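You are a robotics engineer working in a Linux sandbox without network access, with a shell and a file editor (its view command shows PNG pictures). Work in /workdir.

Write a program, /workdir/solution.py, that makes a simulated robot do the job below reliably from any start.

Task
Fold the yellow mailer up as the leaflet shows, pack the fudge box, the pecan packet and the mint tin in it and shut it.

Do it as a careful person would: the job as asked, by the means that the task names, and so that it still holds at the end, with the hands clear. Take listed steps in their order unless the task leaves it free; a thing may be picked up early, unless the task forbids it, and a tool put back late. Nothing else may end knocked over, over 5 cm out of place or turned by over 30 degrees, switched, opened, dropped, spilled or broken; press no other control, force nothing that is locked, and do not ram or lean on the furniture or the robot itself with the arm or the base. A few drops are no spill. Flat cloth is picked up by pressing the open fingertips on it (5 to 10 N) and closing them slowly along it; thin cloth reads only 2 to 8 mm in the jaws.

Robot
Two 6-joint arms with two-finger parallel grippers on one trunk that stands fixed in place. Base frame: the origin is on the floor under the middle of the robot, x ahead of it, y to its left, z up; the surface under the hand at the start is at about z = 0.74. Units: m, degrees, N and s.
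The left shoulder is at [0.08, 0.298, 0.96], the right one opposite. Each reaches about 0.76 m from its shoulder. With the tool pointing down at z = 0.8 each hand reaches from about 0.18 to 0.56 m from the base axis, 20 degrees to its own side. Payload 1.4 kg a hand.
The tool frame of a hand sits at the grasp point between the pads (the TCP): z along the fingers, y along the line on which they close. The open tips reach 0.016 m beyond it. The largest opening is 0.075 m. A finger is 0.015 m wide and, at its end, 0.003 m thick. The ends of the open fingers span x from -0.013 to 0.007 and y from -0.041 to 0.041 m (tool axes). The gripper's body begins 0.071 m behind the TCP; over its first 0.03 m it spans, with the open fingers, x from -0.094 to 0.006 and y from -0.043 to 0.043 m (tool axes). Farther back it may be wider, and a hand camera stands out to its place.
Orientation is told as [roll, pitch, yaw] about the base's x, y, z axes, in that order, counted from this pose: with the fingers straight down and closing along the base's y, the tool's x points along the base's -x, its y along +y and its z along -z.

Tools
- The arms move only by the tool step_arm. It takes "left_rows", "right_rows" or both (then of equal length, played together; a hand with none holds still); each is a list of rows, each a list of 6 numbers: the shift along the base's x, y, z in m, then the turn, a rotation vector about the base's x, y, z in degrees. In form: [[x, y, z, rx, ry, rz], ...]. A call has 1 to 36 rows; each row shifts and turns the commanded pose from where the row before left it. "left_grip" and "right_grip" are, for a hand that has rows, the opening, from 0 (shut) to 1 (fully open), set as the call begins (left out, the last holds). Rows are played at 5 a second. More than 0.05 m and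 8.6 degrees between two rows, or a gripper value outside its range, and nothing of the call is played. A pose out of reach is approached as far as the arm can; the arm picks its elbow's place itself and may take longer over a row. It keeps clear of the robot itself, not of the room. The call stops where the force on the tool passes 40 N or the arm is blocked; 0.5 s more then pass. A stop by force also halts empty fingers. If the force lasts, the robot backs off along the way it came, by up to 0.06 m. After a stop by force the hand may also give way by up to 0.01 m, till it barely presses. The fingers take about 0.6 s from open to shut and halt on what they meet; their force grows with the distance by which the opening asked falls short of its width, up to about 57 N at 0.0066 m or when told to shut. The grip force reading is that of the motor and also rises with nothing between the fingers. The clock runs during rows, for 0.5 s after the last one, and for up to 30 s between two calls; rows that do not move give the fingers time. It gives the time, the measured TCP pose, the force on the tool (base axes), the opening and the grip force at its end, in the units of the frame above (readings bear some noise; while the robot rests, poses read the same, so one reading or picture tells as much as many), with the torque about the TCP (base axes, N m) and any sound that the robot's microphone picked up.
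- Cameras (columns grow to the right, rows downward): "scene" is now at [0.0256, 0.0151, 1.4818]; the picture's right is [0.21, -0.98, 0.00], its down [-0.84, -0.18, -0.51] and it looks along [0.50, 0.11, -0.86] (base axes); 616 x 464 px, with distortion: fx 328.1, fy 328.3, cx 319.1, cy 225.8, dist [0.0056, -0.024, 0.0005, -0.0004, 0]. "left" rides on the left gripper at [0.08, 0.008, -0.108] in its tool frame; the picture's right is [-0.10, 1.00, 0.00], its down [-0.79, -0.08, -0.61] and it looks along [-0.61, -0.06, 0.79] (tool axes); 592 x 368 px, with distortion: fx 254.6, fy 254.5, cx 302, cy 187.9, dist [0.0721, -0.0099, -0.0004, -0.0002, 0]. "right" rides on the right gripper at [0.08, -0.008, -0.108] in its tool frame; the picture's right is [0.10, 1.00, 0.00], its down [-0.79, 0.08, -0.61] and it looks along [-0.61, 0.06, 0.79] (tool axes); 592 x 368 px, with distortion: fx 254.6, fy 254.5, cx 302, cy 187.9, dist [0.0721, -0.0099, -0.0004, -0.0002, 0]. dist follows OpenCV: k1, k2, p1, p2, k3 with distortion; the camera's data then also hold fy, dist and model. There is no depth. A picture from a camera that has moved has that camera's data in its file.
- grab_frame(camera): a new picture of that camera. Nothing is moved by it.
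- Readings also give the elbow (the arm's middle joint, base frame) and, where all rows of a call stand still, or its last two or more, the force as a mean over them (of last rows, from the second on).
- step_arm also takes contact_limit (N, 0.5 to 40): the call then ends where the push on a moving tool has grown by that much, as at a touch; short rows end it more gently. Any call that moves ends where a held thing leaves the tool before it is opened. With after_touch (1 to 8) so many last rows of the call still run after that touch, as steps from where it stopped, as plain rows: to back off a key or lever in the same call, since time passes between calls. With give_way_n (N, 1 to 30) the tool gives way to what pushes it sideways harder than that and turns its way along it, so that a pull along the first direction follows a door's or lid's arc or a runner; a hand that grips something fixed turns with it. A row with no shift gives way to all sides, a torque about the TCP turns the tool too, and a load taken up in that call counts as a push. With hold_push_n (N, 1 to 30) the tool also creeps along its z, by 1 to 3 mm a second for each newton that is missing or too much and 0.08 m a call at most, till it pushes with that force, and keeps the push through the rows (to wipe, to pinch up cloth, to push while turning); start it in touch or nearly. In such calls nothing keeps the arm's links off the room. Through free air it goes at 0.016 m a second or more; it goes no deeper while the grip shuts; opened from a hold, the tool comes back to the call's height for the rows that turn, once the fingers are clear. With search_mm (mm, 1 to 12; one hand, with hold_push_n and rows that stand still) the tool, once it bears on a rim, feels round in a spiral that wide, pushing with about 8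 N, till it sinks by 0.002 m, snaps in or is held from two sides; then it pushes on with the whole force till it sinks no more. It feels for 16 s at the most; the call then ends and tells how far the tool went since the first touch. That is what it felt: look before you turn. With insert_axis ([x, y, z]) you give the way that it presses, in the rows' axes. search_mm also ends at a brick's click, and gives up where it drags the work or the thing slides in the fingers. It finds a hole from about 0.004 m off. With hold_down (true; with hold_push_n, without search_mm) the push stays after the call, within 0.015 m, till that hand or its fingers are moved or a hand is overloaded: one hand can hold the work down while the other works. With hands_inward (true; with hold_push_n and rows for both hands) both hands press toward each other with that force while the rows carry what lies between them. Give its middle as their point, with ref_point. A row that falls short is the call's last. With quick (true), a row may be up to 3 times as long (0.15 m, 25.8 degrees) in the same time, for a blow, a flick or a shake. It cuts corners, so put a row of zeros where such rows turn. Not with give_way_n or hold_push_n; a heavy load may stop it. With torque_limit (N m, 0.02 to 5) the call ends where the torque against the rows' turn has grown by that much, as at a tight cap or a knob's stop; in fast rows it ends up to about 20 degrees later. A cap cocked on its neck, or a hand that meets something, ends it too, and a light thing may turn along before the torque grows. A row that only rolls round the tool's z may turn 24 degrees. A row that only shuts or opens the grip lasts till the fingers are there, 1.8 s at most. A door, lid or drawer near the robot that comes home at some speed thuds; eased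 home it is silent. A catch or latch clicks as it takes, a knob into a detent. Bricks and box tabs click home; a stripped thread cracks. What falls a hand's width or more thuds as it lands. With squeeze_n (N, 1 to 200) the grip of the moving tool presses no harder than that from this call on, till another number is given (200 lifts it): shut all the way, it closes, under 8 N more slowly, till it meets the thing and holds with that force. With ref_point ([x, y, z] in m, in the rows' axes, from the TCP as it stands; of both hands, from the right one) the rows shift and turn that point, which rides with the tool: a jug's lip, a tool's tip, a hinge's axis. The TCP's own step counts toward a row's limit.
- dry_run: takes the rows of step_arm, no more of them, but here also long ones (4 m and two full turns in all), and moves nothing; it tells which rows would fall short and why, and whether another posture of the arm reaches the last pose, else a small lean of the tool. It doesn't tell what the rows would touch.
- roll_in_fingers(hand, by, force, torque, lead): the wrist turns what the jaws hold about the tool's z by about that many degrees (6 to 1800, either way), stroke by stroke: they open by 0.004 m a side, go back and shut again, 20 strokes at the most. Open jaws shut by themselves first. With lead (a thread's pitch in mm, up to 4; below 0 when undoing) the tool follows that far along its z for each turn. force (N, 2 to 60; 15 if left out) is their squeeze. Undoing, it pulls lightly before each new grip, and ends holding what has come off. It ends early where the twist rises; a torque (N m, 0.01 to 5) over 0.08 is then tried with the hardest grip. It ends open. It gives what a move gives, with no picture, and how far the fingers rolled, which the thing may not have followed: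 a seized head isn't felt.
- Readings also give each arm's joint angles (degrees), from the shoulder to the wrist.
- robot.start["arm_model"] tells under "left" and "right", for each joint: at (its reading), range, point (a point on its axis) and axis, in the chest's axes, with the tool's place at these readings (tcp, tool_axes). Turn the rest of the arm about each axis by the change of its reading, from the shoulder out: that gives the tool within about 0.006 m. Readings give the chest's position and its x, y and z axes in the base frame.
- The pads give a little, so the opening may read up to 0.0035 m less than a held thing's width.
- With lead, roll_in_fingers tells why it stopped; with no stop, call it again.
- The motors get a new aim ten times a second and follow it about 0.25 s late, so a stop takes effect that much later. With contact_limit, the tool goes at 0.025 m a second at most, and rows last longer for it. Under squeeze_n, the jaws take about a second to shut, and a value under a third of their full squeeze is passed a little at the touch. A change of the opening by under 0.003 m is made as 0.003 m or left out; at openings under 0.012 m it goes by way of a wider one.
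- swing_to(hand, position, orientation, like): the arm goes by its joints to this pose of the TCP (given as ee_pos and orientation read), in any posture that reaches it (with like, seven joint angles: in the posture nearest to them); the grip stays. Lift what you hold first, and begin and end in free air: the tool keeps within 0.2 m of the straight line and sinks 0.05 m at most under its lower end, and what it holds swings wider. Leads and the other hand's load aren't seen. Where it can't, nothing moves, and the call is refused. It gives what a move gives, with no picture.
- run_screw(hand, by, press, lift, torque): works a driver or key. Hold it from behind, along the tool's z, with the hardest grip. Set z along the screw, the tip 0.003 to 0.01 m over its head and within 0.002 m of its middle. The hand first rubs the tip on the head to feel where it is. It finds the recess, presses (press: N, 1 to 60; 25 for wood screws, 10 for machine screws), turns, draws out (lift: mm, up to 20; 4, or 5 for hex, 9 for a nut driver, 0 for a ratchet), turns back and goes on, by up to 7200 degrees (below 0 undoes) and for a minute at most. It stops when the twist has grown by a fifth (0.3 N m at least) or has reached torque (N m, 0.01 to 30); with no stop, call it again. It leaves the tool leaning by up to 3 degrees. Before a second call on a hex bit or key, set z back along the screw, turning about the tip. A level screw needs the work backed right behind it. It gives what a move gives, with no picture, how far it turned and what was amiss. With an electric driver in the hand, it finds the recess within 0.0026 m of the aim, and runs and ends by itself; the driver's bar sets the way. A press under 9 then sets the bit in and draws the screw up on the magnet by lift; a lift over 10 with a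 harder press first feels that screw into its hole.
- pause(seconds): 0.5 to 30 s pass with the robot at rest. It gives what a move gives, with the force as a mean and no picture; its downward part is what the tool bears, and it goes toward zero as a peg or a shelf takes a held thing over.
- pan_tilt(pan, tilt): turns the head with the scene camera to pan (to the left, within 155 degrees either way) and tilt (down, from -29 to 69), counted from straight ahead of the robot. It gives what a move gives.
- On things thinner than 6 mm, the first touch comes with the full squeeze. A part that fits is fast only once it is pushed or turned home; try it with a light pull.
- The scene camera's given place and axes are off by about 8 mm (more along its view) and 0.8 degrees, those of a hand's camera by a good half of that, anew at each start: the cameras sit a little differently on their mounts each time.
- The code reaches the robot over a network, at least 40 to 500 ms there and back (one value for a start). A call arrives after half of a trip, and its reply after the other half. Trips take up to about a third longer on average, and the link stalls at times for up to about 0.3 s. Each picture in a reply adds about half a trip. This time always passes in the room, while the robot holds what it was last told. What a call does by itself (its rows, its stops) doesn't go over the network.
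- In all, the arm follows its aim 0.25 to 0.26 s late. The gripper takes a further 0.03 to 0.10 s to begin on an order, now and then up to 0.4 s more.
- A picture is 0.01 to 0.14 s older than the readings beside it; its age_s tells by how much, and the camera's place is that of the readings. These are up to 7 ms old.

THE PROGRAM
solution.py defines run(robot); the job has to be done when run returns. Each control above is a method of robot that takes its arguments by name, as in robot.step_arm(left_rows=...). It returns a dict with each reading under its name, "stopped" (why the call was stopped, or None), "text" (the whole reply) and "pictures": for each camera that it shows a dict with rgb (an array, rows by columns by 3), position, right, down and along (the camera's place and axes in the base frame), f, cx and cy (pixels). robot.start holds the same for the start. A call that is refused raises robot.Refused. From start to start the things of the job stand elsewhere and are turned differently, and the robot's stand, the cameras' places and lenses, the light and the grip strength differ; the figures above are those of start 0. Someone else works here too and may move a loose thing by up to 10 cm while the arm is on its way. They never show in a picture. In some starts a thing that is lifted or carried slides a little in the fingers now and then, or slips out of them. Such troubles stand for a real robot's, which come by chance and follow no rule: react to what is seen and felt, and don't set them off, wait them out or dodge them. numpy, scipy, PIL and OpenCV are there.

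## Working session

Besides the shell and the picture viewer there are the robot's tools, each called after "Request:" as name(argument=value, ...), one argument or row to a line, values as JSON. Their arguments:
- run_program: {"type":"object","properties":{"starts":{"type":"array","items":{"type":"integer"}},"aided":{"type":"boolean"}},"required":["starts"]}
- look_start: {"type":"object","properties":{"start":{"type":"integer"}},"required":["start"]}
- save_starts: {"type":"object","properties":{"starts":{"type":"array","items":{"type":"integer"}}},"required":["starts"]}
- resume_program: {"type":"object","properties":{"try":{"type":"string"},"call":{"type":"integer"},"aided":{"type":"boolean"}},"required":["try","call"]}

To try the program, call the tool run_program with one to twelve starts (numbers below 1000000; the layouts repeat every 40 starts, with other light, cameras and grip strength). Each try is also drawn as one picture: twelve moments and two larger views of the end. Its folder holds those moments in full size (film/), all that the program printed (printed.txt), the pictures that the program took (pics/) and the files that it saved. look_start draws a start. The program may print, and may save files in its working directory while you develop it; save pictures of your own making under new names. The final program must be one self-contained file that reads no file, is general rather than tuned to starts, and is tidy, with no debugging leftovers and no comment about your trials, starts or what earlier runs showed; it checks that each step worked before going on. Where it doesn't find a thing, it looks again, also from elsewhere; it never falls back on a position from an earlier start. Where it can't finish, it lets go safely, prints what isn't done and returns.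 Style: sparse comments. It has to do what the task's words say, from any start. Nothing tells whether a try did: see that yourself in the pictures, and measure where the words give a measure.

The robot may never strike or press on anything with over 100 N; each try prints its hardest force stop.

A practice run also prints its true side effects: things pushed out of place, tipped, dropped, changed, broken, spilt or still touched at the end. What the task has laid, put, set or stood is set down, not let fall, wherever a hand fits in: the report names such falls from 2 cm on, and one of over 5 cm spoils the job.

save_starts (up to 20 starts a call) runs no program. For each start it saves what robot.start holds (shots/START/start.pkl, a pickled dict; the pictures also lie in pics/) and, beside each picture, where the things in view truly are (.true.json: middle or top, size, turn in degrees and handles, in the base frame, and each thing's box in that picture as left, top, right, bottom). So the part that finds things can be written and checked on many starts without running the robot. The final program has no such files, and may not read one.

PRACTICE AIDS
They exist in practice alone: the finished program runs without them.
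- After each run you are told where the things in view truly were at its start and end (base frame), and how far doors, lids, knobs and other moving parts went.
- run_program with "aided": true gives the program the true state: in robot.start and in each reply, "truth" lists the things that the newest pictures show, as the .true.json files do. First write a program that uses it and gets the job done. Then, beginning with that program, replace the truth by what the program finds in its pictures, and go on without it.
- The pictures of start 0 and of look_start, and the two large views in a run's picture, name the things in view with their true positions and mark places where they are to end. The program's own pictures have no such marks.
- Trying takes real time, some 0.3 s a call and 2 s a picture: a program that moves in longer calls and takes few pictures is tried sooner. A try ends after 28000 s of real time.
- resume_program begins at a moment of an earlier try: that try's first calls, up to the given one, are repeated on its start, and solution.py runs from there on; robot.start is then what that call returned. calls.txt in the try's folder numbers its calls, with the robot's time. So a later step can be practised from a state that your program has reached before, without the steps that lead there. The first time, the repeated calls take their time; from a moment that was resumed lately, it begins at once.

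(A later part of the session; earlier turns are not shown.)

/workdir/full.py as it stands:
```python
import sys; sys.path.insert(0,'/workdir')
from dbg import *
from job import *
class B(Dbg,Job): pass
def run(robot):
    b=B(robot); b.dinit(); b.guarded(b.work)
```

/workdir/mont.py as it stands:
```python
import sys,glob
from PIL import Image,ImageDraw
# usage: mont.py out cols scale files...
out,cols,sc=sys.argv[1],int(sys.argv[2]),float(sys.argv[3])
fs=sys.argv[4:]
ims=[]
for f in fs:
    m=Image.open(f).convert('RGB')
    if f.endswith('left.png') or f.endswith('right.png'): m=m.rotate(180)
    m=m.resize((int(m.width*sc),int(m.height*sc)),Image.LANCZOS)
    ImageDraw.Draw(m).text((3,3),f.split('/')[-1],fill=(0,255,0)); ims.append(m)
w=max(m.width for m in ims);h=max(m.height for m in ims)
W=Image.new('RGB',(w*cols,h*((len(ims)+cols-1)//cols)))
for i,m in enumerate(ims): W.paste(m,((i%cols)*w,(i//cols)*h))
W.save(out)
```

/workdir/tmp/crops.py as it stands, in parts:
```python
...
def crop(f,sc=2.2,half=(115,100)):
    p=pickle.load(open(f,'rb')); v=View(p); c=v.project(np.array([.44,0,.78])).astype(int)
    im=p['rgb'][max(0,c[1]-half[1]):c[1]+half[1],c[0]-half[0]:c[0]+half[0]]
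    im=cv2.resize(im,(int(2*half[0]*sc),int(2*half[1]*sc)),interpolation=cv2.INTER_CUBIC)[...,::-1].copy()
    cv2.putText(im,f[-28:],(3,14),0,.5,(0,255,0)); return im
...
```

View /workdir/tmp/m.png

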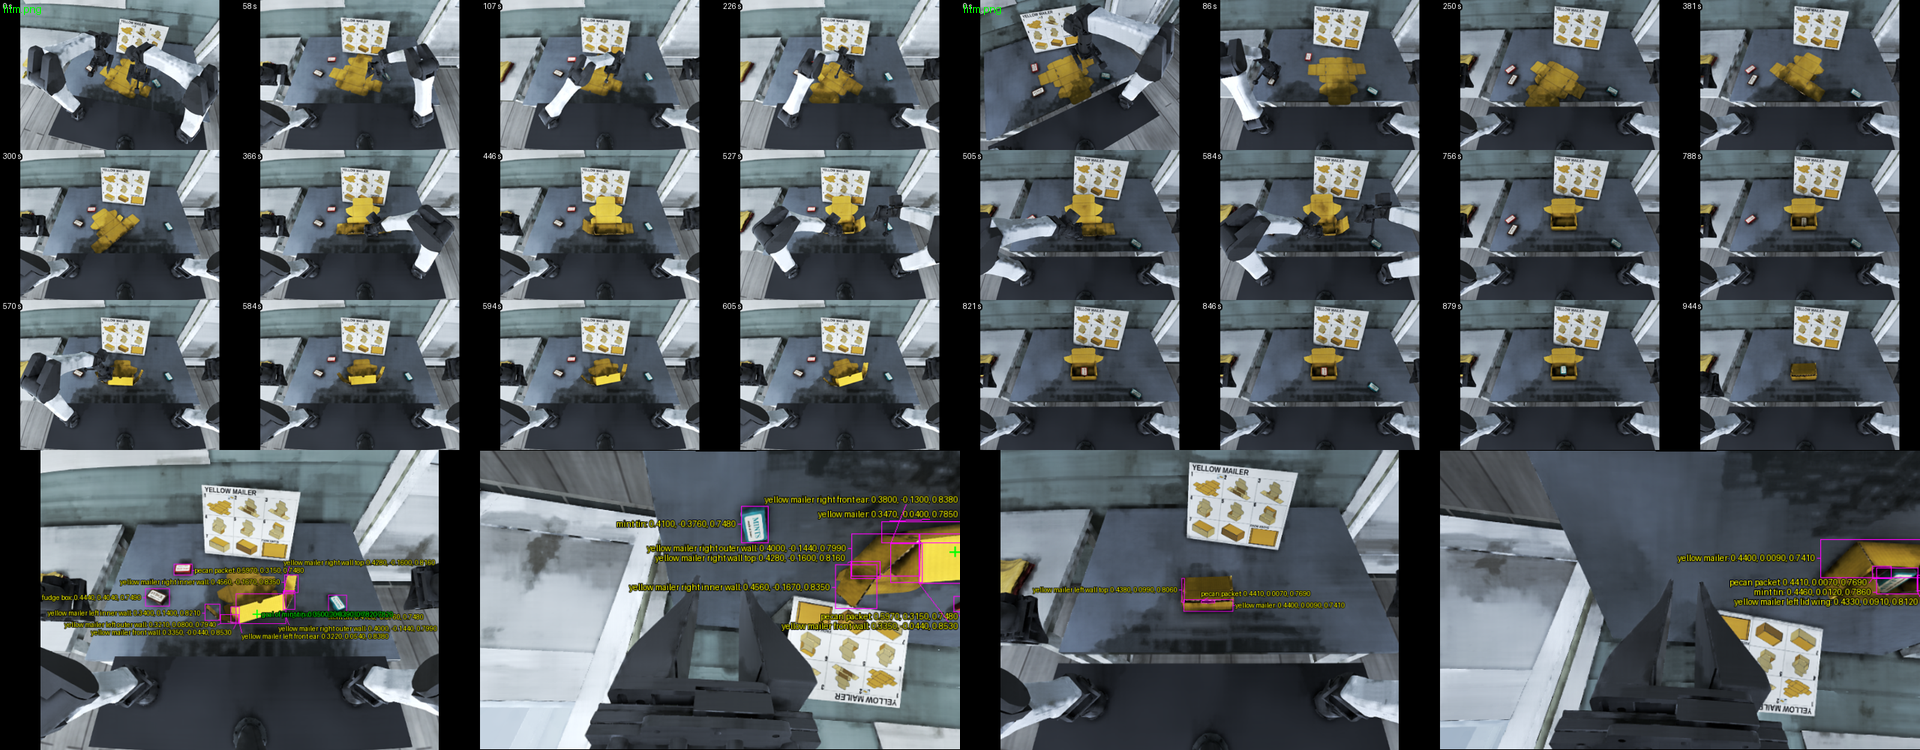

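```bash
cd /workdir; sed -n '/def sweep/,$p' steps.py | head -5; sed -n '352,640p' steps.py
```

```text
    def sweep(self, hand, wall):
        """Pushes an ear in with the fingertips, as far as its crease goes."""
        s, end, up = SIGN[hand], END[wall], self.angles[wall]

        def pose(bent, gap=0):
        self.away(hand)
        self.locate()

    def raise_wall(self, wall):
        """By one of its ears, bends a wall well over and brings it back."""
        for _ in range(5):
            hand = self.ready_hand(wall)
            if hand:
                break
            self.lead(wall)
        else:
            raise Trouble('the mailer could not be turned')
        ear, s = self.ears(wall)[hand], SIGN[hand]
        self.take(hand, ear)
        stages = self.wall_way(hand, wall)
        grip = lambda up, bent: ear.grip(bent, up)
        self.doubts.update({wall: 35, ear.panel: 20})
        self.carry(hand, grip, stages, 2)
        self.say('top', hand)
        self.carry(hand, grip, [*stages[:-4:-1], (self.inland(.4), -.05 * s, 180 - 28 * s, 82, 0) if wall == 'front' else (self.inland(.4), 0, 0, 75, 0)], 0)
        self.expect(wall, 72, 3 if wall == 'front' else 12)
        self.expect(ear.panel, 5, 10 if wall == 'back' else 3)
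        self.say('back', hand)
        self.let_go(hand)

    def sweep(self, hand, wall):
        """Pushes an ear in with the fingertips, as far as its crease goes."""
        s, end, up = SIGN[hand], END[wall], self.angles[wall]

        def pose(bent, gap=0):
            R, t = fold({wall: up, f'{hand} {wall} ear': bent})[f'{hand} {wall} ear']
            tip = MM * np.maximum(t + R @ [s * 124, end * 70, -4 - gap], [-np.inf, -np.inf, 11])
            return self.t + self.R @ tip, self.axes(hand, 55, end * np.interp(bent, [0, 140], [10, -20]), (-1, -.6, .8))
        tip, R = pose(0, 16)
        self.hover(hand, tip, R, 0, self.vector(hand, .045, 0, .07))
        self.move(hand, (tip + self.vector(hand, .045, 0, .005), R), (tip,), step=.015)
        self.say('behind', hand)
        self.move(hand, *map(pose, range(0, 91, 10)), step=.01)
        self.say('90', hand)
        self.move(hand, *map(pose, range(100, 151, 10)), step=.01, hold=1)
        self.say('swept', hand)
        self.move(hand, pose(120, 6), (self.point(hand, 125, end * 18, 30),), (self.point(hand, 160, end * 18, 90),), step=.02)
        self.say('out', hand)

    def fold_ear(self, hand, wall):
        ear = f'{hand} {wall} ear'
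        for _ in range(3):
            self.sweep(hand, wall)
            self.expect(ear, 76, 30)
            self.locate()
            if self.angles[ear] > 35:
                return self.expect(ear, 76)
            self.note('TROUBLE', 'ear', ear)
        raise Trouble(f'the {ear} does not stay in')

    def hold_front(self, hand):
        """Takes the front wall, brings the mailer to its place and holds it down; that wall leans out, so its ears are off the sides."""
        if self.holder == hand:
            return
        if self.holder:
            self.let_go(self.holder)
        flap = HOLDS[hand]
        self.take(hand, flap, 22, -1)
        self.carry(hand, lambda bent: flap.grip(bent, 0, 22, -1), [(*self.lay(), self.first_bend(flap)), (*self.lay(), 78), (self.inland(.4), 0, 0, 78)])
        self.move(hand, (None, None, self.vector(hand, 0, 1.2, -6)), hold=1)
        self.holder, self.angles['front'] = hand, 78
        self.locate()
        self.say('held', hand)

    def right_front(self, hand):
        tip, R = self.arm[hand].place()
        crease, swing = self.point(hand, 0, -54, 0), turn(self.R[:, 0], self.angles['front'] - 89)
        self.move(hand, (crease + swing @ (tip - crease), swing @ R, -6 * Z), step=.004, hold=1)
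        self.angles['front'] = 88

    def fold_ears(self, hand):
        self.hold_front(OTHER[hand])
        if self.angles[hand + ' liner'] < 10:
            self.span(hand, LINERS[hand], self.span_place(LINERS[hand], -1, 8))
            self.locate()
        for wall in ('back', 'front'):
            self.fold_ear(hand, wall)
        self.crease_side(hand)
        if hand == LEFT:
            self.away(hand)

    def press(self, hand, force):
        self.move(hand, (None, None, -force * Z), hold=1)

    def side_pose(self, hand, x, z, elevation=90, lean=28):
        """A pose whose jaws close across the hand's own side of the mailer."""
        back = cos(lean) * slope(elevation, 0) - sin(lean) * Y
        return self.point(hand, x, np.interp(z, [20, 50], [-12, -22]), z), hand_axes(self.vector(hand, *back), self.vector(hand, 0, -1, 0))

    def side_way(self, hand, *stages, **options):
        self.move(hand, *[self.side_pose(hand, *stage) for stage in stages], **{'step': .012, **options})

    def stand(self, hand):
        """Stands a half raised side up between the open jaws and pinches it together with the front ear."""
        self.side_way(hand, (200, 127, 50), grip=.6, step=.03, hold=1)
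        self.settle(hand)
        self.side_way(hand, (152, 69, 50), (140, 68, 56), (116, 68, 68, 30), (94, 63, 85, 38), (92, 51, 90, 38), step=.012)
        self.say('stood', hand)
        self.doubts[hand + ' wall'] = 30
        self.right_front(OTHER[hand])
        self.say('front', *HANDS)
        self.pinch(hand, 'side wall')
        if self.width(hand) < .0036:
            raise Trouble(f'the {hand} front ear is not in the fingers')
        self.expect(hand + ' wall', 88)
        self.press(hand, 8)

    def crease_side(self, hand):
        """Stands a side up and lets it spring back half way; from there it cannot lever the ears up."""
        tip, R = self.side_pose(hand, 237, 10, 42)
        self.hover(hand, tip, R, 0, self.vector(hand, .012, 0, .06))
        self.skim(hand, tip, self.side_pose(hand, 216, 10, 42)[0], R)
        self.say('under', hand)
        self.side_way(hand, (199, 24, 43), (180, 46, 46), *SIDE_WAY, step=.015, hold=3)
        self.say('stood', hand)
        self.side_way(hand, SIDE_WAY[1], (185, 75, 55), (205, 140, 60), step=.02)
        self.expect(hand + ' wall', 42)
        self.expect(hand + ' liner', 24)

    def right_back(self, hand):
        """Brings the back wall upright by its ear; the other side, pressed against its other ear, keeps it so."""
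        ear = EARS[hand, 'back']
        up, bent = self.angles['back'], self.angles[ear.panel]
        self.hover(hand, *self.placed(ear.grip(bent, up, 42)), .03, .085 * Z)
        self.move(hand, self.placed(ear.grip(bent, up, 42)), step=.012)
        self.pinch(hand, ear.panel, squeeze=14)
        self.move(hand, *[self.placed(ear.grip(88, a, 42)) for a in np.linspace(up, 90, 6)], (None, None, self.vector(hand, 0, -1.5, -2)), step=.008, hold=1)
        self.say('upright', hand)
        self.move(OTHER[hand], (None, None, self.vector(OTHER[hand], -4, 0, -11)), hold=2)
        self.release(hand, .025, .07)
        self.move(hand, self.side_pose(hand, 130, 150, 70))
        self.expect('back', 86, 10)

    def crease_rim(self, hand):
        """Stands a half raised side up and bends it over close to its top: under a longer lever, the liner's crease may yield instead."""
        def arc(radius, angle, inward=0, down=0):
            return *self.side_pose(hand, 96 - radius * sin(angle), 69 + radius * cos(angle), 88), self.vector(hand, -inward, 0, -down)
        self.side_way(hand, (225, 140, 50), (238, 40, 44), grip=0, step=.03)
        self.settle(hand)
        self.side_way(hand, (232, 32, 43), (185, 34, 44), (172, 52, 47), *SIDE_WAY, step=.015)
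        self.say('stood', hand)
        for radius in (21, 27, 33):
            self.move(hand, arc(radius, 10), step=.006, hold=1)
            self.move(hand, arc(radius, 40, 3, 2), arc(radius, 65, 3, 4.5), step=.004, hold=2)
            self.say('bent', hand)
            if (self.tip(hand) - arc(radius, 65)[0]) @ self.vector(hand, 1, 0, 0) < .009:
                break
        self.follow(hand, [arc(radius, 85, 1, 5), arc(radius, 102, 0, 5)])
        self.lift(hand, .07 * Z)
        self.expect(hand + ' rim', 50)

    def roll(self, hand):
        """Stands a half raised side up and rolls its liner over the ears, down between the open jaws."""
        self.side_way(hand, (225, 140, 50), (225, 60, 46), grip=.85, squeeze_n=200, step=.03)
        self.settle(hand)
        self.side_way(hand, (165, 54, 50), (110, 59, 50), (93, 68, 50), (74, 75, 52), (68, 74, 70), step=.01, hold=1)
        self.say('stood', hand)
        self.side_way(hand, (74, 66, 82), (80, 54, 92), grip=.044 / .075, step=.004)
        self.say('down', hand)
        self.side_way(hand, (88, 53, 92), grip=.02 / .075, hold=2)
        self.say('narrow', hand)
        self.side_way(hand, (88, 40, 94), grip=.026 / .075, step=.005, hold=1)
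        self.say('half', hand)
        self.side_way(hand, (87, 19, 96), step=.006)
        self.say('low', hand)
        self.expect(hand + ' liner', 62)
        for squeeze in (30, 45):
            self.move(hand, (None,), grip=0, squeeze_n=squeeze, hold=7)
            self.say('squeezed', hand)
            if self.width(hand) < .014:
                break
        return .007 < self.width(hand) < .014

    def lock(self, hand):
        """Drags the liner down in a light grip, so that its tabs go into their slots."""
        drags = 0
        for _ in range(7):
            self.side_way(hand, (89, 27, 94), grip=.016 / .075, squeeze_n=200, hold=1)
            self.say('eased', hand)
            self.move(hand, (None,), grip=0, squeeze_n=9, hold=6)
            self.say('gripped', hand)
            if self.reply[hand + '_gripper_force'] < 17:
                self.move(hand, (None, None, -13 * Z), (self.arm[hand].place()[0] - .012 * Z,), step=.004, hold=1)
                self.say('dragged', hand)
                self.press(hand, 0)
                drags += 1
            if 'click' in self.sounds or drags == 3:
                break
        self.t = self.t + self.R[:, 0] * ((self.tip(hand) - self.point(hand, 90, 0, 0)) @ self.R[:, 0])

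    def leave_side(self, hand):
        self.side_way(hand, (90, 40), (90, 88), grip=.3, squeeze_n=200, step=.03)
        self.settle(hand)
        self.say('off', hand)

    def seat(self, hand):
        """Feels for the rim with the fingertips and presses it down."""
        for x in (87, 92, 82):
            self.side_way(hand, (x, 84), grip=0, hold=3)
            self.follow(hand, [(*self.side_pose(hand, x, z), 0 * Z) for z in (78, 72)])
            self.move(hand, (self.arm[hand].place()[0] - .012 * Z,), step=.004, hold=1)
            self.say('felt', hand)
            if self.tip(hand)[2] > TABLE + .066:
                self.press(hand, 14)
                self.say('seated', hand)
                break
        self.lift(hand, .04 * Z)

    def hold_side(self, hand):
        self.hover(hand, *self.side_pose(hand, 90, 48), .035, .06 * Z)
        self.side_way(hand, (90, 48))
        self.pinch(hand, 'side wall', squeeze=20)
        self.press(hand, 8)
        self.say('holds', hand)

    def try_side(self, hand):
        self.locate()
        if self.angles[hand + ' wall'] < 25:
            self.crease_side(hand)
        if self.angles[hand + ' rim'] < 25:
            self.crease_rim(hand)
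        if self.angles[hand + ' wall'] > 75:
            self.side_way(hand, (90, 110), step=.03)
            self.settle(hand)
            self.seat(hand)
        elif self.roll(hand):
            self.lock(hand)
            self.leave_side(hand)
            self.seat(hand)
        else:
            self.leave_side(hand)
        self.side_way(hand, (120, 140, 80), (215, 150, 60), step=.03)

    def close_side(self, hand):
        """Locks this hand's side while the other hand holds the box."""
        wall, self.sounds = hand + ' wall', ''
        for _ in range(5):
            try:
                self.try_side(hand)
            except Trouble as trouble:
                self.note('TROUBLE', 'side', trouble, self.where())
                self.withdraw(hand)
                self.side_way(hand, (215, 150, 60), step=.03)
            self.expect(wall, 90 if 'click' in self.sounds else 65, 25)
            self.locate()
            if self.angles[wall] > 75 and 'click' in self.sounds:
                for panel, angle in ((wall, 90), (hand + ' rim', 87), (hand + ' liner', 92), ('front', 90), ('back', 90)):
                    self.expect(panel, angle, 2)
                return
            self.sounds = ''
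            self.note('TROUBLE', 'not locked', hand)
        raise Hopeless(f'the {hand} side does not lock')

    def fold_left_side(self):
        self.hold_front(LEFT)
        self.locate()
        self.stand(RIGHT)
        self.release(LEFT, .04)
        self.holder = RIGHT
        self.locate()
        self.right_back(LEFT)
        self.close_side(LEFT)

    def fold_right_side(self):
        self.hold_side(LEFT)
        if self.holder == RIGHT:
            self.release(RIGHT, .04, .03)
            self.move(RIGHT, self.side_pose(RIGHT, 130, 150, 70))
            self.expect('right wall', 46, 10)
        self.holder = LEFT
        self.close_side(RIGHT)
        self.away(RIGHT)

    def centre(self):
        """Slides the box, held by a side, to where its lid is in reach."""
        x, y, yaw = self.lay()
        if self.holder or abs(x - STATION[0]) > .015 or abs(y) > .025 or abs(yaw) > 7:
            hand = self.holder or (LEFT if y > 0 else RIGHT)
            if not self.holder:
                self.hold_side(hand)
            self.slide(hand)

    def slide(self, hand, y=0):
        tip, R = self.side_pose(hand, 90, 48)
```

```bash
cd /workdir; cat > tmp/crop.py <<'E'
import sys
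from PIL import Image, ImageDraw
out,cols,box,scale=sys.argv[1],int(sys.argv[2]),[int(x) for x in sys.argv[3].split(',')],float(sys.argv[4])
ims=[]
for f in sys.argv[5:]:
    im=Image.open(f).convert('RGB').crop(box); im=im.resize((int(im.width*scale),int(im.height*scale)),Image.LANCZOS); ImageDraw.Draw(im).text((3,3),f.split('/')[1][-4:]+' '+f.split('/')[-1],fill=(0,255,0)); ims.append(im)
w,h=ims[0].size; M=Image.new('RGB',(w*cols,h*((len(ims)+cols-1)//cols)))
for i,im in enumerate(ims): M.paste(im,(w*(i%cols),h*(i//cols)))
M.save(out)
E
P=runs/122_start2015/pics; python3 tmp/crop.py tmp/m.png 4 190,120,450,320 1.8 $P/263_scene.png $P/279_scene.png $P/286_scene.png $P/293_scene.png $P/300_scene.png $P/310_scene.png $P/324_scene.png $P/326_scene.png; sed -n '262,317p' runs/122_start2015/calls.txt | tr '\n' ';'; echo; ls runs/122_start2010/pics | grep png | awk -F_ '$1>=200 && $1<=480' | tr '\n' ' '; ls runs/122_start2015/film; sed -n '/^class Hand/,$p;/^class Body/,$p' core.py | head -5; grep -n "def \|^class " core.py sight.py
```

```text
262 512.0 s step_arm;263 512.1 s grab_frame;264 515.1 s step_arm;265 515.9 s swing_to;266 517.7 s step_arm;267 519.5 s step_arm;268 523.6 s step_arm;269 526.6 s step_arm;270 526.7 s grab_frame;271 528.1 s step_arm;272 528.9 s swing_to;273 533.2 s step_arm;274 534.7 s step_arm;275 536.7 s step_arm;276 538.1 s step_arm;277 539.3 s step_arm;278 541.0 s step_arm;279 542.0 s step_arm;280 542.1 s grab_frame;281 545.5 s step_arm;282 546.3 s swing_to;283 548.5 s step_arm;284 551.7 s step_arm;285 552.7 s step_arm;286 554.3 s step_arm;287 555.5 s step_arm;288 557.1 s step_arm;289 558.4 s step_arm;290 559.6 s step_arm;291 560.6 s step_arm;292 562.0 s step_arm;293 565.0 s step_arm;294 565.1 s grab_frame;295 569.5 s step_arm;296 569.6 s grab_frame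;297 574.0 s step_arm;298 574.1 s grab_frame;299 575.5 s step_arm;300 575.6 s grab_frame;301 579.9 s step_arm;302 580.0 s grab_frame;303 584.4 s step_arm;304 584.5 s grab_frame;305 585.9 s step_arm;306 586.0 s grab_frame;307 590.0 s step_arm;308 590.1 s grab_frame;309 594.1 s step_arm;310 594.2 s grab_frame;311 595.6 s step_arm;312 595.8 s grab_frame;313 599.4 s step_arm;314 599.5 s grab_frame;315 603.5 s step_arm;316 603.5 s grab_frame;317 605.0 s step_arm;
203_scene.png 205_scene.png 211_scene.png 227_scene.png 234_scene.png 241_scene.png 254_scene.png 256_scene.png 262_scene.png 278_scene.png 285_scene.png 292_scene.png 299_scene.png 309_scene.png 320_scene.png 354_scene.png 364_scene.png 398_scene.png 406_scene.png 407_scene.png 408_scene.png 415_scene.png 419_left.png 431_scene.png 432_scene.png 436_left.png 443_scene.png 451_scene.png 452_scene.png 453_scene.png 454_scene.png 458_left.png 465_scene.png 473_scene.png 474_scene.png 475_scene.png 476_scene.png 480_right.png 00_0s.png
01_58s.png
02_107s.png
03_226s.png
04_300s.png
05_366s.png
06_446s.png
07_527s.png
08_570s.png
09_584s.png
10_594s.png
11_605s.png
class Body:
    """Moves the fingertips along waypoints (tip, axes, force); None keeps what was."""

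    def __init__(self, robot):
        self.robot = robot
core.py:23:class Trouble(Exception):
core.py:27:class OutOfReach(Trouble):
core.py:31:class Moved(Trouble):
core.py:35:class Hopeless(Trouble):
core.py:39:def cos(deg):
core.py:43:def sin(deg):
core.py:47:def wrap(deg, period=360):
core.py:51:def unit(v):
core.py:55:def rotation(v):
core.py:59:def turn(axis, deg):
core.py:63:def rotvec(R):
core.py:69:class Chain:
core.py:72:    def __init__(self, start, name, error=np.zeros(12)):
core.py:84:    def forward(self, q):
core.py:94:    def solve(self, tip, R, q, slack=0., weight=.2):
core.py:111:    def nearly(self, tip, R, q):
core.py:121:class Arm:
core.py:124:    def __init__(self, start, name):
core.py:129:    def rest(self, reply):
core.py:132:    def pose(self, reply):
core.py:136:    def joints(self, reply):
core.py:140:    def place(self, q=None):
core.py:143:    def posture(self, tip, R):
core.py:150:    def room(self, q):
core.py:159:    def margin(self, poses):
core.py:169:    def aim(self, q, drag, force):
core.py:178:class Body:
core.py:181:    def __init__(self, robot):
core.py:187:    def call(self, name, **args):
core.py:193:    def felt(self, hand):
core.py:197:    def tip(self, hand):
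core.py:200:    def trace(self, hand, waypoints, step):
core.py:213:    def move(self, hand, *waypoints, step=.03, hold=0, **options):
core.py:216:    def follow(self, hand, waypoints):
core.py:224:    def swing(self, hand, tip, R, shift=0):
core.py:232:    def glide(self, hand, tip, R):
core.py:238:    def play(self, tracks, hold=0, patience=3, **options):
core.py:284:    def halted(self, moving):
core.py:293:    def settle(self, hand):
sight.py:6:def apart(shape, t, yaw):
sight.py:11:def hand_axes(back, camera):
sight.py:18:def slope(elevation, azimuth):
sight.py:22:def vantage(target, back, camera, distance):
sight.py:28:class Sight(Body):
sight.py:31:    def __init__(self, robot):
sight.py:38:    def mount(self, hand, error):
sight.py:45:    def look(self, camera):
sight.py:48:    def view(self, camera, picture):
sight.py:68:    def note_backdrop(self, view, leaflet):
sight.py:75:    def away(self, *hands):
sight.py:78:    def shoot(self, hand):
sight.py:88:    def yaw(self):
sight.py:91:    def adjust(self, shots, seen_from_above):
sight.py:96:        def unpack(x):
sight.py:99:        def residuals(x):
sight.py:113:    def survey(self):
sight.py:148:    def align(self, scene):
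sight.py:158:    def expect(self, panel, angle, doubt=3):
sight.py:161:    def glance(self):
sight.py:166:    def locate(self):
```

View /workdir/tmp/m.png

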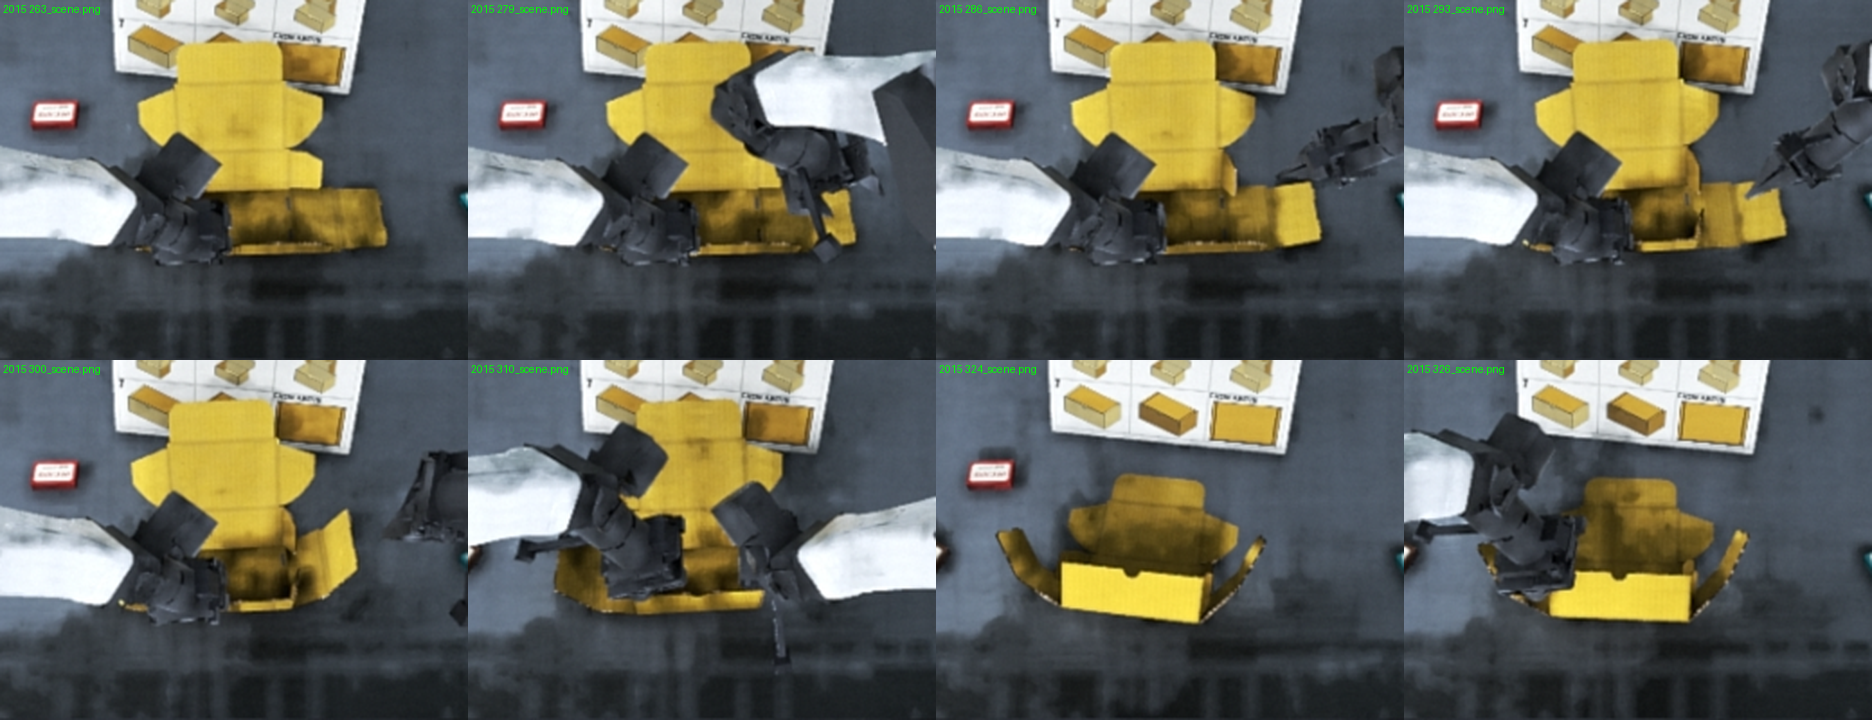

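```bash
cd /workdir; P=runs/122_start2010/pics; Q=runs/122_start2027/pics; python3 tmp/crop.py tmp/m.png 4 190,120,450,320 1.8 $P/241_scene.png $P/254_scene.png $P/309_scene.png $P/320_scene.png $P/354_scene.png $P/364_scene.png $P/406_scene.png $P/408_scene.png $Q/528_scene.png $Q/530_scene.png $Q/548_scene.png runs/122_start2027/film/11*.png; sed -n '178,305p' core.py
```

```text
class Body:
    """Moves the fingertips along waypoints (tip, axes, force); None keeps what was."""

    def __init__(self, robot):
        self.robot = robot
        self.reply = robot.start
        self.loaded, self.sounds = False, ''
        self.arm = {h: Arm(robot.start, h) for h in HANDS}

    def call(self, name, **args):
        reply = getattr(self.robot, name)(**args)
        self.reply = {**self.reply, **reply}
        self.sounds += ''.join(re.findall('heard:.*', reply['text']))
        return self.reply

    def felt(self, hand):
        arm = self.arm[hand]
        return arm.place(arm.joints(self.reply))

    def tip(self, hand):
        return self.felt(hand)[0]

    def trace(self, hand, waypoints, step):
        arm = self.arm[hand]
        q, (tip, R), force, track = arm.q, arm.place(), arm.force, []
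        for waypoint in waypoints:
            goal = [old if new is None else np.array(new, float) for new, old in zip(list(waypoint) + [None] * 2, (tip, R, force))]
            swing, goal[2] = rotvec(goal[1] @ R.T), np.r_[goal[2], 0, 0, 0][:6]
            n = int(max(np.linalg.norm(goal[0] - tip) / step, np.linalg.norm(swing) / .1, np.linalg.norm(goal[2] - force) / 3) - .01) + 1
            for u in np.arange(1, n + 1) / n:
                q = arm.real.nearly(tip + u * (goal[0] - tip), rotation(u * swing) @ R, q)
                track.append((q, force + u * (goal[2] - force)))
            tip, R, force = goal
        return track

    def move(self, hand, *waypoints, step=.03, hold=0, **options):
        return self.play({hand: self.trace(hand, waypoints, step)}, hold, **{(f'{hand}_grip' if k == 'grip' else k): v for k, v in options.items()})

    def follow(self, hand, waypoints):
        """Leads the fingertips against a resistance: the aim runs ahead by what they have stayed behind."""
        lead = np.zeros(3)
        for tip, R, force in waypoints:
            self.move(hand, (tip + lead, R, force), step=.006)
            self.say('follow '+str(np.round(self.R.T@(tip-self.tip(hand))*1e3).astype(int)), hand)
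            lead = np.clip(lead + .7 * (tip - self.tip(hand)), -.03, .03)

    def swing(self, hand, tip, R, shift=0):
        """The way to a pose, or to a place so far from it, by the joints, as a track."""
        arm = self.arm[hand]
        goal = arm.real.nearly(tip + shift, R, arm.posture(tip, R))
        start, R0 = arm.place()
        n = int(max(np.abs(goal - arm.q).max() / .13, np.linalg.norm(tip + shift - start) / .04, np.linalg.norm(rotvec(R @ R0.T)) / .12)) + 1
        return [(arm.q + (goal - arm.q) * k / n, np.zeros(6)) for k in range(1, n + 1)]

    def glide(self, hand, tip, R):
        """Like a swing, but the fingertips keep to the straight line."""
        arm, track = self.arm[hand], self.swing(hand, tip, R)
        line = np.linspace(arm.place()[0], tip, len(track) + 1)[1:]
        return [(arm.real.nearly(point, arm.place(q)[1], q), force) for point, (q, force) in zip(line, track)]

    def play(self, tracks, hold=0, patience=3, **options):
        """Plays tracks of postures and pushes; tells whether they ran to their end without the touch that was asked for."""
        length = max(map(len, tracks.values())) + hold
        states = {h: [(self.arm[h].q, self.arm[h].drag, self.arm[h].force, self.arm[h].command)] for h in tracks}
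        for i in range(length):
            new = {}
            for h, track in tracks.items():
                q, force = track[min(i, len(track) - 1)]
                last = states[h][-1]
                drag = np.clip(last[1] + (q - last[0]) / np.radians(.15), -1, 1)
                p, R = self.arm[h].aim(q, drag, force)
                new[h] = q, drag, force, p - last[3][0], rotvec(R @ last[3][1].T)
            parts = int(max(max(np.linalg.norm(s[3]) / .049, np.linalg.norm(s[4]) / .146) for s in new.values())) + 1
            for h, (q, drag, force, shift, swing) in new.items():
                for _ in range(parts):
                    p, R = states[h][-1][3]
                    states[h].append((q, drag, force, (p + shift / parts, rotation(swing / parts) @ R)))
        count = len(next(iter(states.values()))) - 1
        for first in range(0, count, 36):
            last = min(first + 36, count)
            for h, track in states.items():
                poses = [s[3] for s in track[first:last + 1]]
                options[h + '_rows'] = [np.r_[b[0] - a[0], np.degrees(rotvec(b[1] @ a[1].T))].tolist() for a, b in zip(poses, poses[1:])]
                arm = self.arm[h]
                arm.q, arm.drag, arm.force, arm.command = track[last]
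            text, stopped = map(self.call('step_arm', **options).get, ('text', 'stopped'))
            slipped = re.search(r'row (\d+).*left the tool', text)
            if stopped or slipped:
                self.halted(tracks)
            paused = not self.loaded and slipped or not stopped and re.search(r'row (\d+):[^;]*; short by 0.0(0[0-8])? m and [0-4]\.', text)
            if paused and patience:
                done = min(first + int(paused[1]), count)
                for h, track in states.items():
                    arm = self.arm[h]
                    arm.q, arm.drag, arm.force, arm.command = *track[done][:3], arm.pose(self.reply) if slipped else track[done][3]
                return self.play({h: [(s[0], s[2]) for s in track[done:]] for h, track in states.items()}, 0, patience - 1, **options)
            if 'out of reach' in text:
                for h in tracks:
                    self.arm[h].rest(self.reply)
                raise OutOfReach('a move fell short')
            if stopped and 'contact_limit' not in options:
                raise Trouble(stopped)
            if stopped:
                return False
        return True

    def halted(self, moving):
        """A stop leaves the aims of both hands where the hands are; one that was holding takes its aim up again."""
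        for hand in moving:
            self.arm[hand].rest(self.reply)
        for hand in set(HANDS) - set(moving):
            self.arm[hand].command = self.arm[hand].pose(self.reply)
            if self.arm[hand].force.any():
                self.move(hand, (None,))

    def settle(self, hand):
        """Gives a hand in free air its aim anew, since stops and rows that fall a little short shift it."""
        p, R = self.arm[hand].command
        with suppress(self.robot.Refused):
            self.call('swing_to', hand=hand, position=p.tolist(), orientation=Rotation.from_matrix(R @ DOWN).as_euler('xyz', degrees=True).tolist(),
                      like=list(self.reply[hand + '_joint angles']))
```

View /workdir/tmp/m.png

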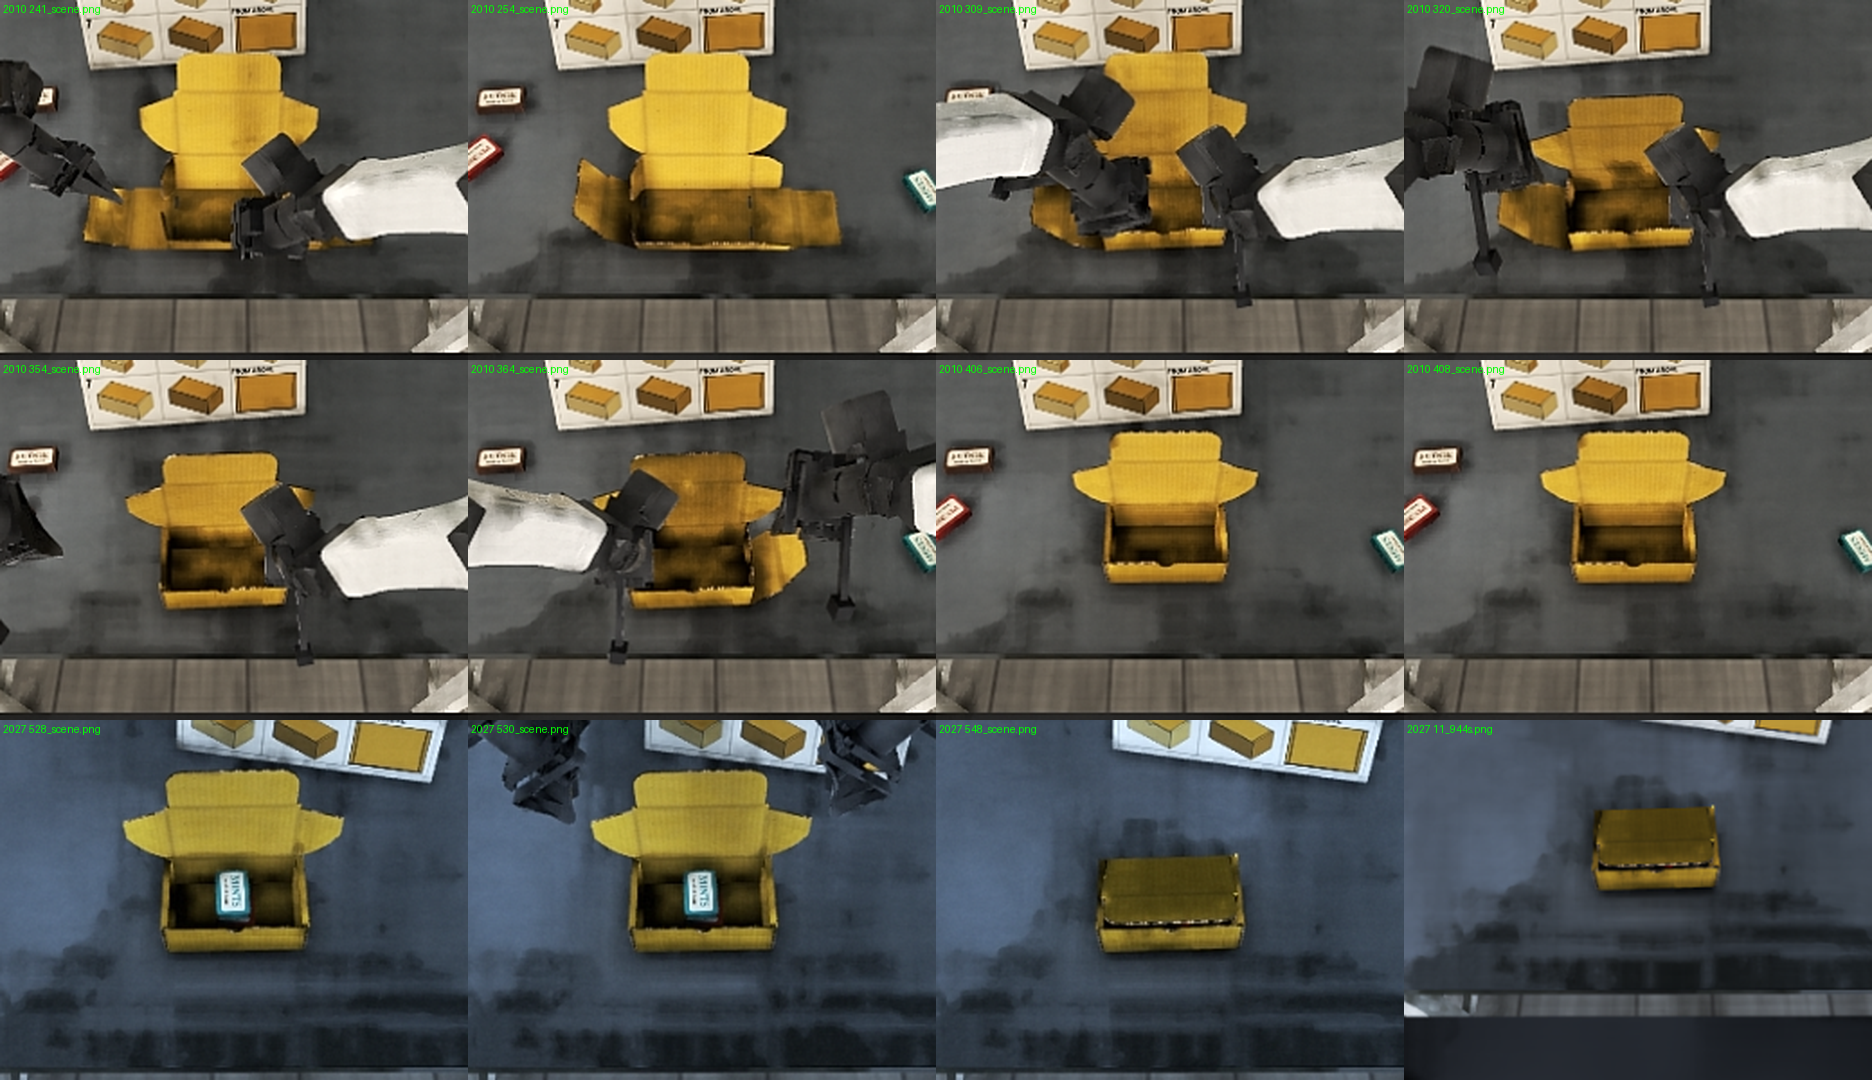

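```bash
cd /workdir; cp full.py solution.py; python3 mont.py tmp/m.png 2 1.5 runs/122_start2027/film/11*.png runs/122_start2010/film/11*.png; sed -n '/def hover/,/def pinch/p;/def withdraw/,/^$/p;/def release/,/^$/p;/def lift/,/^$/p;/def pinch/,/^$/p;/def check_hold/,/^$/p;/def approach/,/^$/p' steps.py; sed -n 121,177p core.py
```

```text
    def hover(self, hand, tip, R, width, shift):
        self.play({hand: self.swing(hand, tip, R, shift)}, **{hand + '_grip': width / .075})
        self.settle(hand)

    def approach(self, tracks, **options):
    def approach(self, tracks, **options):
        """Brings hands near the mailer, and makes sure that it still lies where it was."""
        """Brings hands near the mailer, and makes sure that it still lies where it was."""
        self.play(tracks(), **options)
        self.play(tracks(), **options)
        if not self.holder and apart(self.glance()[0], self.t, self.yaw()) > 7:
        if not self.holder and apart(self.glance()[0], self.t, self.yaw()) > 7:
            self.away(*tracks())
            self.away(*tracks())
            if self.locate() > 4:
            if self.locate() > 4:
                raise Moved('the mailer has moved')
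                raise Moved('the mailer has moved')
            self.play(tracks(), **options)
            self.play(tracks(), **options)
        for hand in tracks():
        for hand in tracks():
            self.settle(hand)
            self.settle(hand)


    def near(self, hand, tip, R, width, shift):
        self.approach(lambda: {hand: self.swing(hand, tip, R, shift)}, **{hand + '_grip': width / .075})

    def skim(self, hand, start, end, R):
        """Moves the fingertips along the table; where they catch on it, tries again a little higher."""
        for lift in (0, .003, .006):
            self.move(hand, (start + .012 * unit(start - end) + (.012 + lift) * Z, R), (start + lift * Z,), step=.012)
            self.say('low', hand)
            if self.move(hand, (end + lift * Z,), step=.005, hold=1, contact_limit=15):
                return
        raise Trouble('the fingers catch on something')

    def lift(self, hand, *shifts):
    def lift(self, hand, *shifts):
        self.arm[hand].q = self.arm[hand].joints(self.reply)
        self.arm[hand].q = self.arm[hand].joints(self.reply)
        self.move(hand, (None, None, 0 * Z), *[(self.tip(hand) + shift,) for shift in shifts])
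        self.move(hand, (None, None, 0 * Z), *[(self.tip(hand) + shift,) for shift in shifts])


    def release(self, hand, width=.03, back=.05):
    def release(self, hand, width=.03, back=.05):
        self.move(hand, (None, None, 0 * Z), hold=1)
        self.move(hand, (None, None, 0 * Z), hold=1)
        self.move(hand, (None,), grip=width / .075, hold=3)
        self.move(hand, (None,), grip=width / .075, hold=3)
        tip, R = self.arm[hand].place()
        tip, R = self.arm[hand].place()
        self.move(hand, (tip - back * R[:, 2],))
        self.move(hand, (tip - back * R[:, 2],))


    def withdraw(self, *hands):
    def withdraw(self, *hands):
        """Opens these hands where they are and lifts them clear."""
        """Opens these hands where they are and lifts them clear."""
        for hand in hands:
        for hand in hands:
            self.arm[hand].q, self.arm[hand].force = self.arm[hand].joints(self.reply), np.zeros(6)
            self.arm[hand].q, self.arm[hand].force = self.arm[hand].joints(self.reply), np.zeros(6)
        for hand in hands:
        for hand in hands:
            with suppress(Trouble):
            with suppress(Trouble):
                self.move(hand, (None,), hold=1)
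                self.move(hand, (None,), hold=1)
                self.move(hand, (None,), grip=min(self.width(hand) + .025, .075) / .075, squeeze_n=200, hold=3)
                self.move(hand, (None,), grip=min(self.width(hand) + .025, .075) / .075, squeeze_n=200, hold=3)
        for hand in hands:
        for hand in hands:
            for shift in (-.03 * self.felt(hand)[1][:, 2], .06 * Z):
            for shift in (-.03 * self.felt(hand)[1][:, 2], .06 * Z):
                with suppress(Trouble):
                with suppress(Trouble):
                    self.lift(hand, shift)
                    self.lift(hand, shift)


    def span(self, hand, flap, place):
        """Catches a flat panel's edge with one finger and rolls it up, so that it stays raised a little."""
        length = flap.length
        wide = min(.075, length + .016)
        behind, level = (wide - length) / 2, -np.degrees(.0035 / wide)
        place = place[0] + behind * place[1], *place[1:]
        self.near(hand, *span_pose(*place, 10, wide)[:2], wide, .08 * Z)
        held = 0
        for tilt in (0, -1.3, 1.3, -1.3, -2.5, 0):
            tip, R, _ = span_pose(*place, 10, wide)
            self.move(hand, (tip + .011 * Z, R), step=.02, hold=1)
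            self.move(hand, span_pose(*place, 10, wide, 1), span_pose(*place, 10, wide, 11), step=.004)
            while held < 2:
                self.move(hand, span_pose(*place, level + tilt, wide, 11), step=.005, hold=1)
                self.move(hand, span_pose(*place, level + tilt, length + behind, 11), step=.002, hold=6, grip=(length - .012) / .075, squeeze_n=8)
                width = self.width(hand)
                self.say('caught', hand)
                self.move(hand, *[span_pose(*place, a, width, 11) for a in np.linspace(0, 42, 7)], step=.01)
                self.say('rolled', hand)
                caught = self.reply[hand + '_gripper_force'] > 2
                self.move(hand, span_pose(*place, 42, wide, 11), grip=wide / .075, step=.01, hold=2)
                if not caught:
                    break
                held += 1
            self.lift(hand, .012 * Z, .04 * Z - .02 * place[1])
            if held == 2:
                break
            if width < length - .009:
                place = place[0] - .003 * place[1], *place[1:]
        self.lift(hand, .03 * Z)
        self.say('spanned', hand)
        if not held:
            raise Trouble(f'the edge of the {flap.panel} was not caught')
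        self.expect(flap.panel, 24 if flap.panel == 'front' else 18)

    def span_place(self, flap, camera, lean):
        return self.t + self.R @ flap.crease, -self.R @ flap.out, camera * self.R @ flap.along, lean

    def plan_span(self, flap):
        """The best margin, hand and place for spanning that panel."""
        plans = []
        for hand in HANDS:
            for camera in (-1, 1):
                for lean in (0, 8, -8, 16):
                    place = self.span_place(flap, camera, lean)
                    poses = [span_pose(*place, roll, flap.length - .012) for roll in (-3, 20, 42)]
                    poses.append((poses[-1][0] + .05 * Z, poses[-1][1]))
                    plans.append((min(self.arm[hand].margin(poses), 25) - abs(lean) / 4, hand, place))
        return max(plans, key=lambda plan: plan[0])

    def first_bend(self, flap):
        """The angle at which a panel is pinched: the hand has to clear the table."""
        return max(self.angles[flap.panel], 22 if self.angles.get(flap.parent, 0) > 25 else 55)

    def take(self, hand, flap, lean=28, camera=1):
        """Raises a panel if need be, brings one finger under it and pinches it."""
        up = self.angles.get(flap.parent, 0)
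        if up < 25 and self.angles[flap.panel] < 12:
            _, spanner, place = self.plan_span(flap)
            self.away(OTHER[spanner])
            self.span(spanner, flap, place)
            if spanner != hand:
                self.away(spanner)
            self.locate()
        raised = self.angles[flap.panel]
        tip, R = self.placed(flap.grip(self.first_bend(flap), up, lean, camera))
        if up > 25 or raised > 36:
            self.near(hand, tip, R, .045, .02 * Z - .04 * R[:, 2])
            self.move(hand, (tip - .04 * R[:, 2], R), (tip,), step=.01, hold=1)
            return self.pinch(hand, flap.panel)
        out = self.R @ flap.out
        edge = self.t + self.R @ flap.crease + flap.length * (out * cos(raised) + Z * sin(raised))
        middle = edge - .019 * (out * cos(55) + Z * sin(55)) + .0225 * (Z * cos(55) - out * sin(55))
        start = tip + out * ((middle - tip) @ out) + Z * (max(middle[2], TABLE + .0155 + .0075 * sin(abs(lean))) - tip[2])
        way = out + Z * max(0, raised - 22) / 23
        self.near(hand, start, R, .045, .04 * way + .04 * Z)
        self.skim(hand, start + .025 * way, start, R)
        self.say('scooped', hand)
        self.doubts[flap.panel] = 20
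        self.pinch(hand, flap.panel, tip)

    def pinch(self, hand, panel, tip=None, squeeze=200):
    def pinch(self, hand, panel, tip=None, squeeze=200):
        self.move(hand, (tip,), grip=0, squeeze_n=squeeze, step=.003, hold=4 + (squeeze < 200))
        self.say('pinched', hand)
        self.check_hold(hand, panel)

    def check_hold(self, hand, panel):
        if self.width(hand) < .001:
            raise Trouble(f'the {panel} is not in the fingers')

class Arm:
    """One arm as its motors read and as it really stands, and the aim that it was last given."""

    def __init__(self, start, name):
        self.name = name
        self.read = self.real = Chain(start, name)
        self.rest(start)

    def rest(self, reply):
        self.command, self.q, self.drag, self.force = self.pose(reply), self.joints(reply), np.zeros(6), np.zeros(6)

    def pose(self, reply):
        R = Rotation.from_euler('xyz', reply[self.name + '_orientation'], degrees=True).as_matrix() @ DOWN
        return np.array(reply[self.name + '_ee_pos']), R

    def joints(self, reply):
        p, R = self.pose(reply)
        return self.read.solve(p + R @ TIP, R, np.radians(np.array(reply[self.name + '_joint angles'])[JOINTS]), .1)[0]

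    def place(self, q=None):
        return self.real.forward(self.q if q is None else q)[:2]

    def posture(self, tip, R):
        for seed in (self.q, np.radians([0, 40, 80, 40, 90, 0]), np.radians([0, 40, 60, 40, 90 + 40 * SIGN[self.name], 0])):
            q, error = self.real.solve(tip, R, seed)
            if error < 5e-4:
                return q
        raise OutOfReach(f'the {self.name} hand cannot reach {np.round(tip, 3)}')

    def room(self, q):
        """How far a posture is from the joints' ends in degrees, and from the robot's body in like measure."""
        tip, R = self.read.forward(q)[:2]
        wrist, camera, *corners = tip + np.array([(0, 0, -.2), (.083, 0, -.128), (-.094, -.043, -.11), (-.094, .043, -.11)]) @ R.T
        gaps = (max(tip[0] - .21, min(tip[0] - .1, abs(tip[1]) - .17)), max(wrist[0] - .185, abs(wrist[1]) - .45), max(camera[0] - .14, abs(camera[1]) - .42),
                max(camera[0] - .18, abs(camera[1]) - .2, camera[2] - .865), np.linalg.norm((wrist - self.read.points[0])[:2]) - .175,
                *[max(x - .175, abs(y) - .2, z - .915) for x, y, z in corners])
        return min(np.degrees(np.r_[q - self.real.low, self.real.high - q, q[2] - .4, 1.1 + SIGN[self.name] * q[0]]).min(), 400 * min(gaps))

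    def margin(self, poses):
        try:
            q, least = self.posture(*poses[0][:2]), 90
        except OutOfReach:
            return -1
        for pose in poses:
            q, error = self.real.solve(*pose[:2], q)
            least = min(least, self.room(q) if error < 5e-4 else -1)
        return least

    def aim(self, q, drag, force):
        """The TCP command that holds posture q against the joints' friction and pushes with this force."""
        axes, levers = self.real.forward(q)[2:]
        give = np.hstack([levers, axes]) @ force / STIFFNESS
        q = q + FRICTION * drag + give / max(1, np.abs(give).max() / MOST_GIVE)
        tip, R = self.read.forward(np.clip(q, self.read.low + .002, self.read.high - .002))[:2]
        return tip - R @ TIP, R
```

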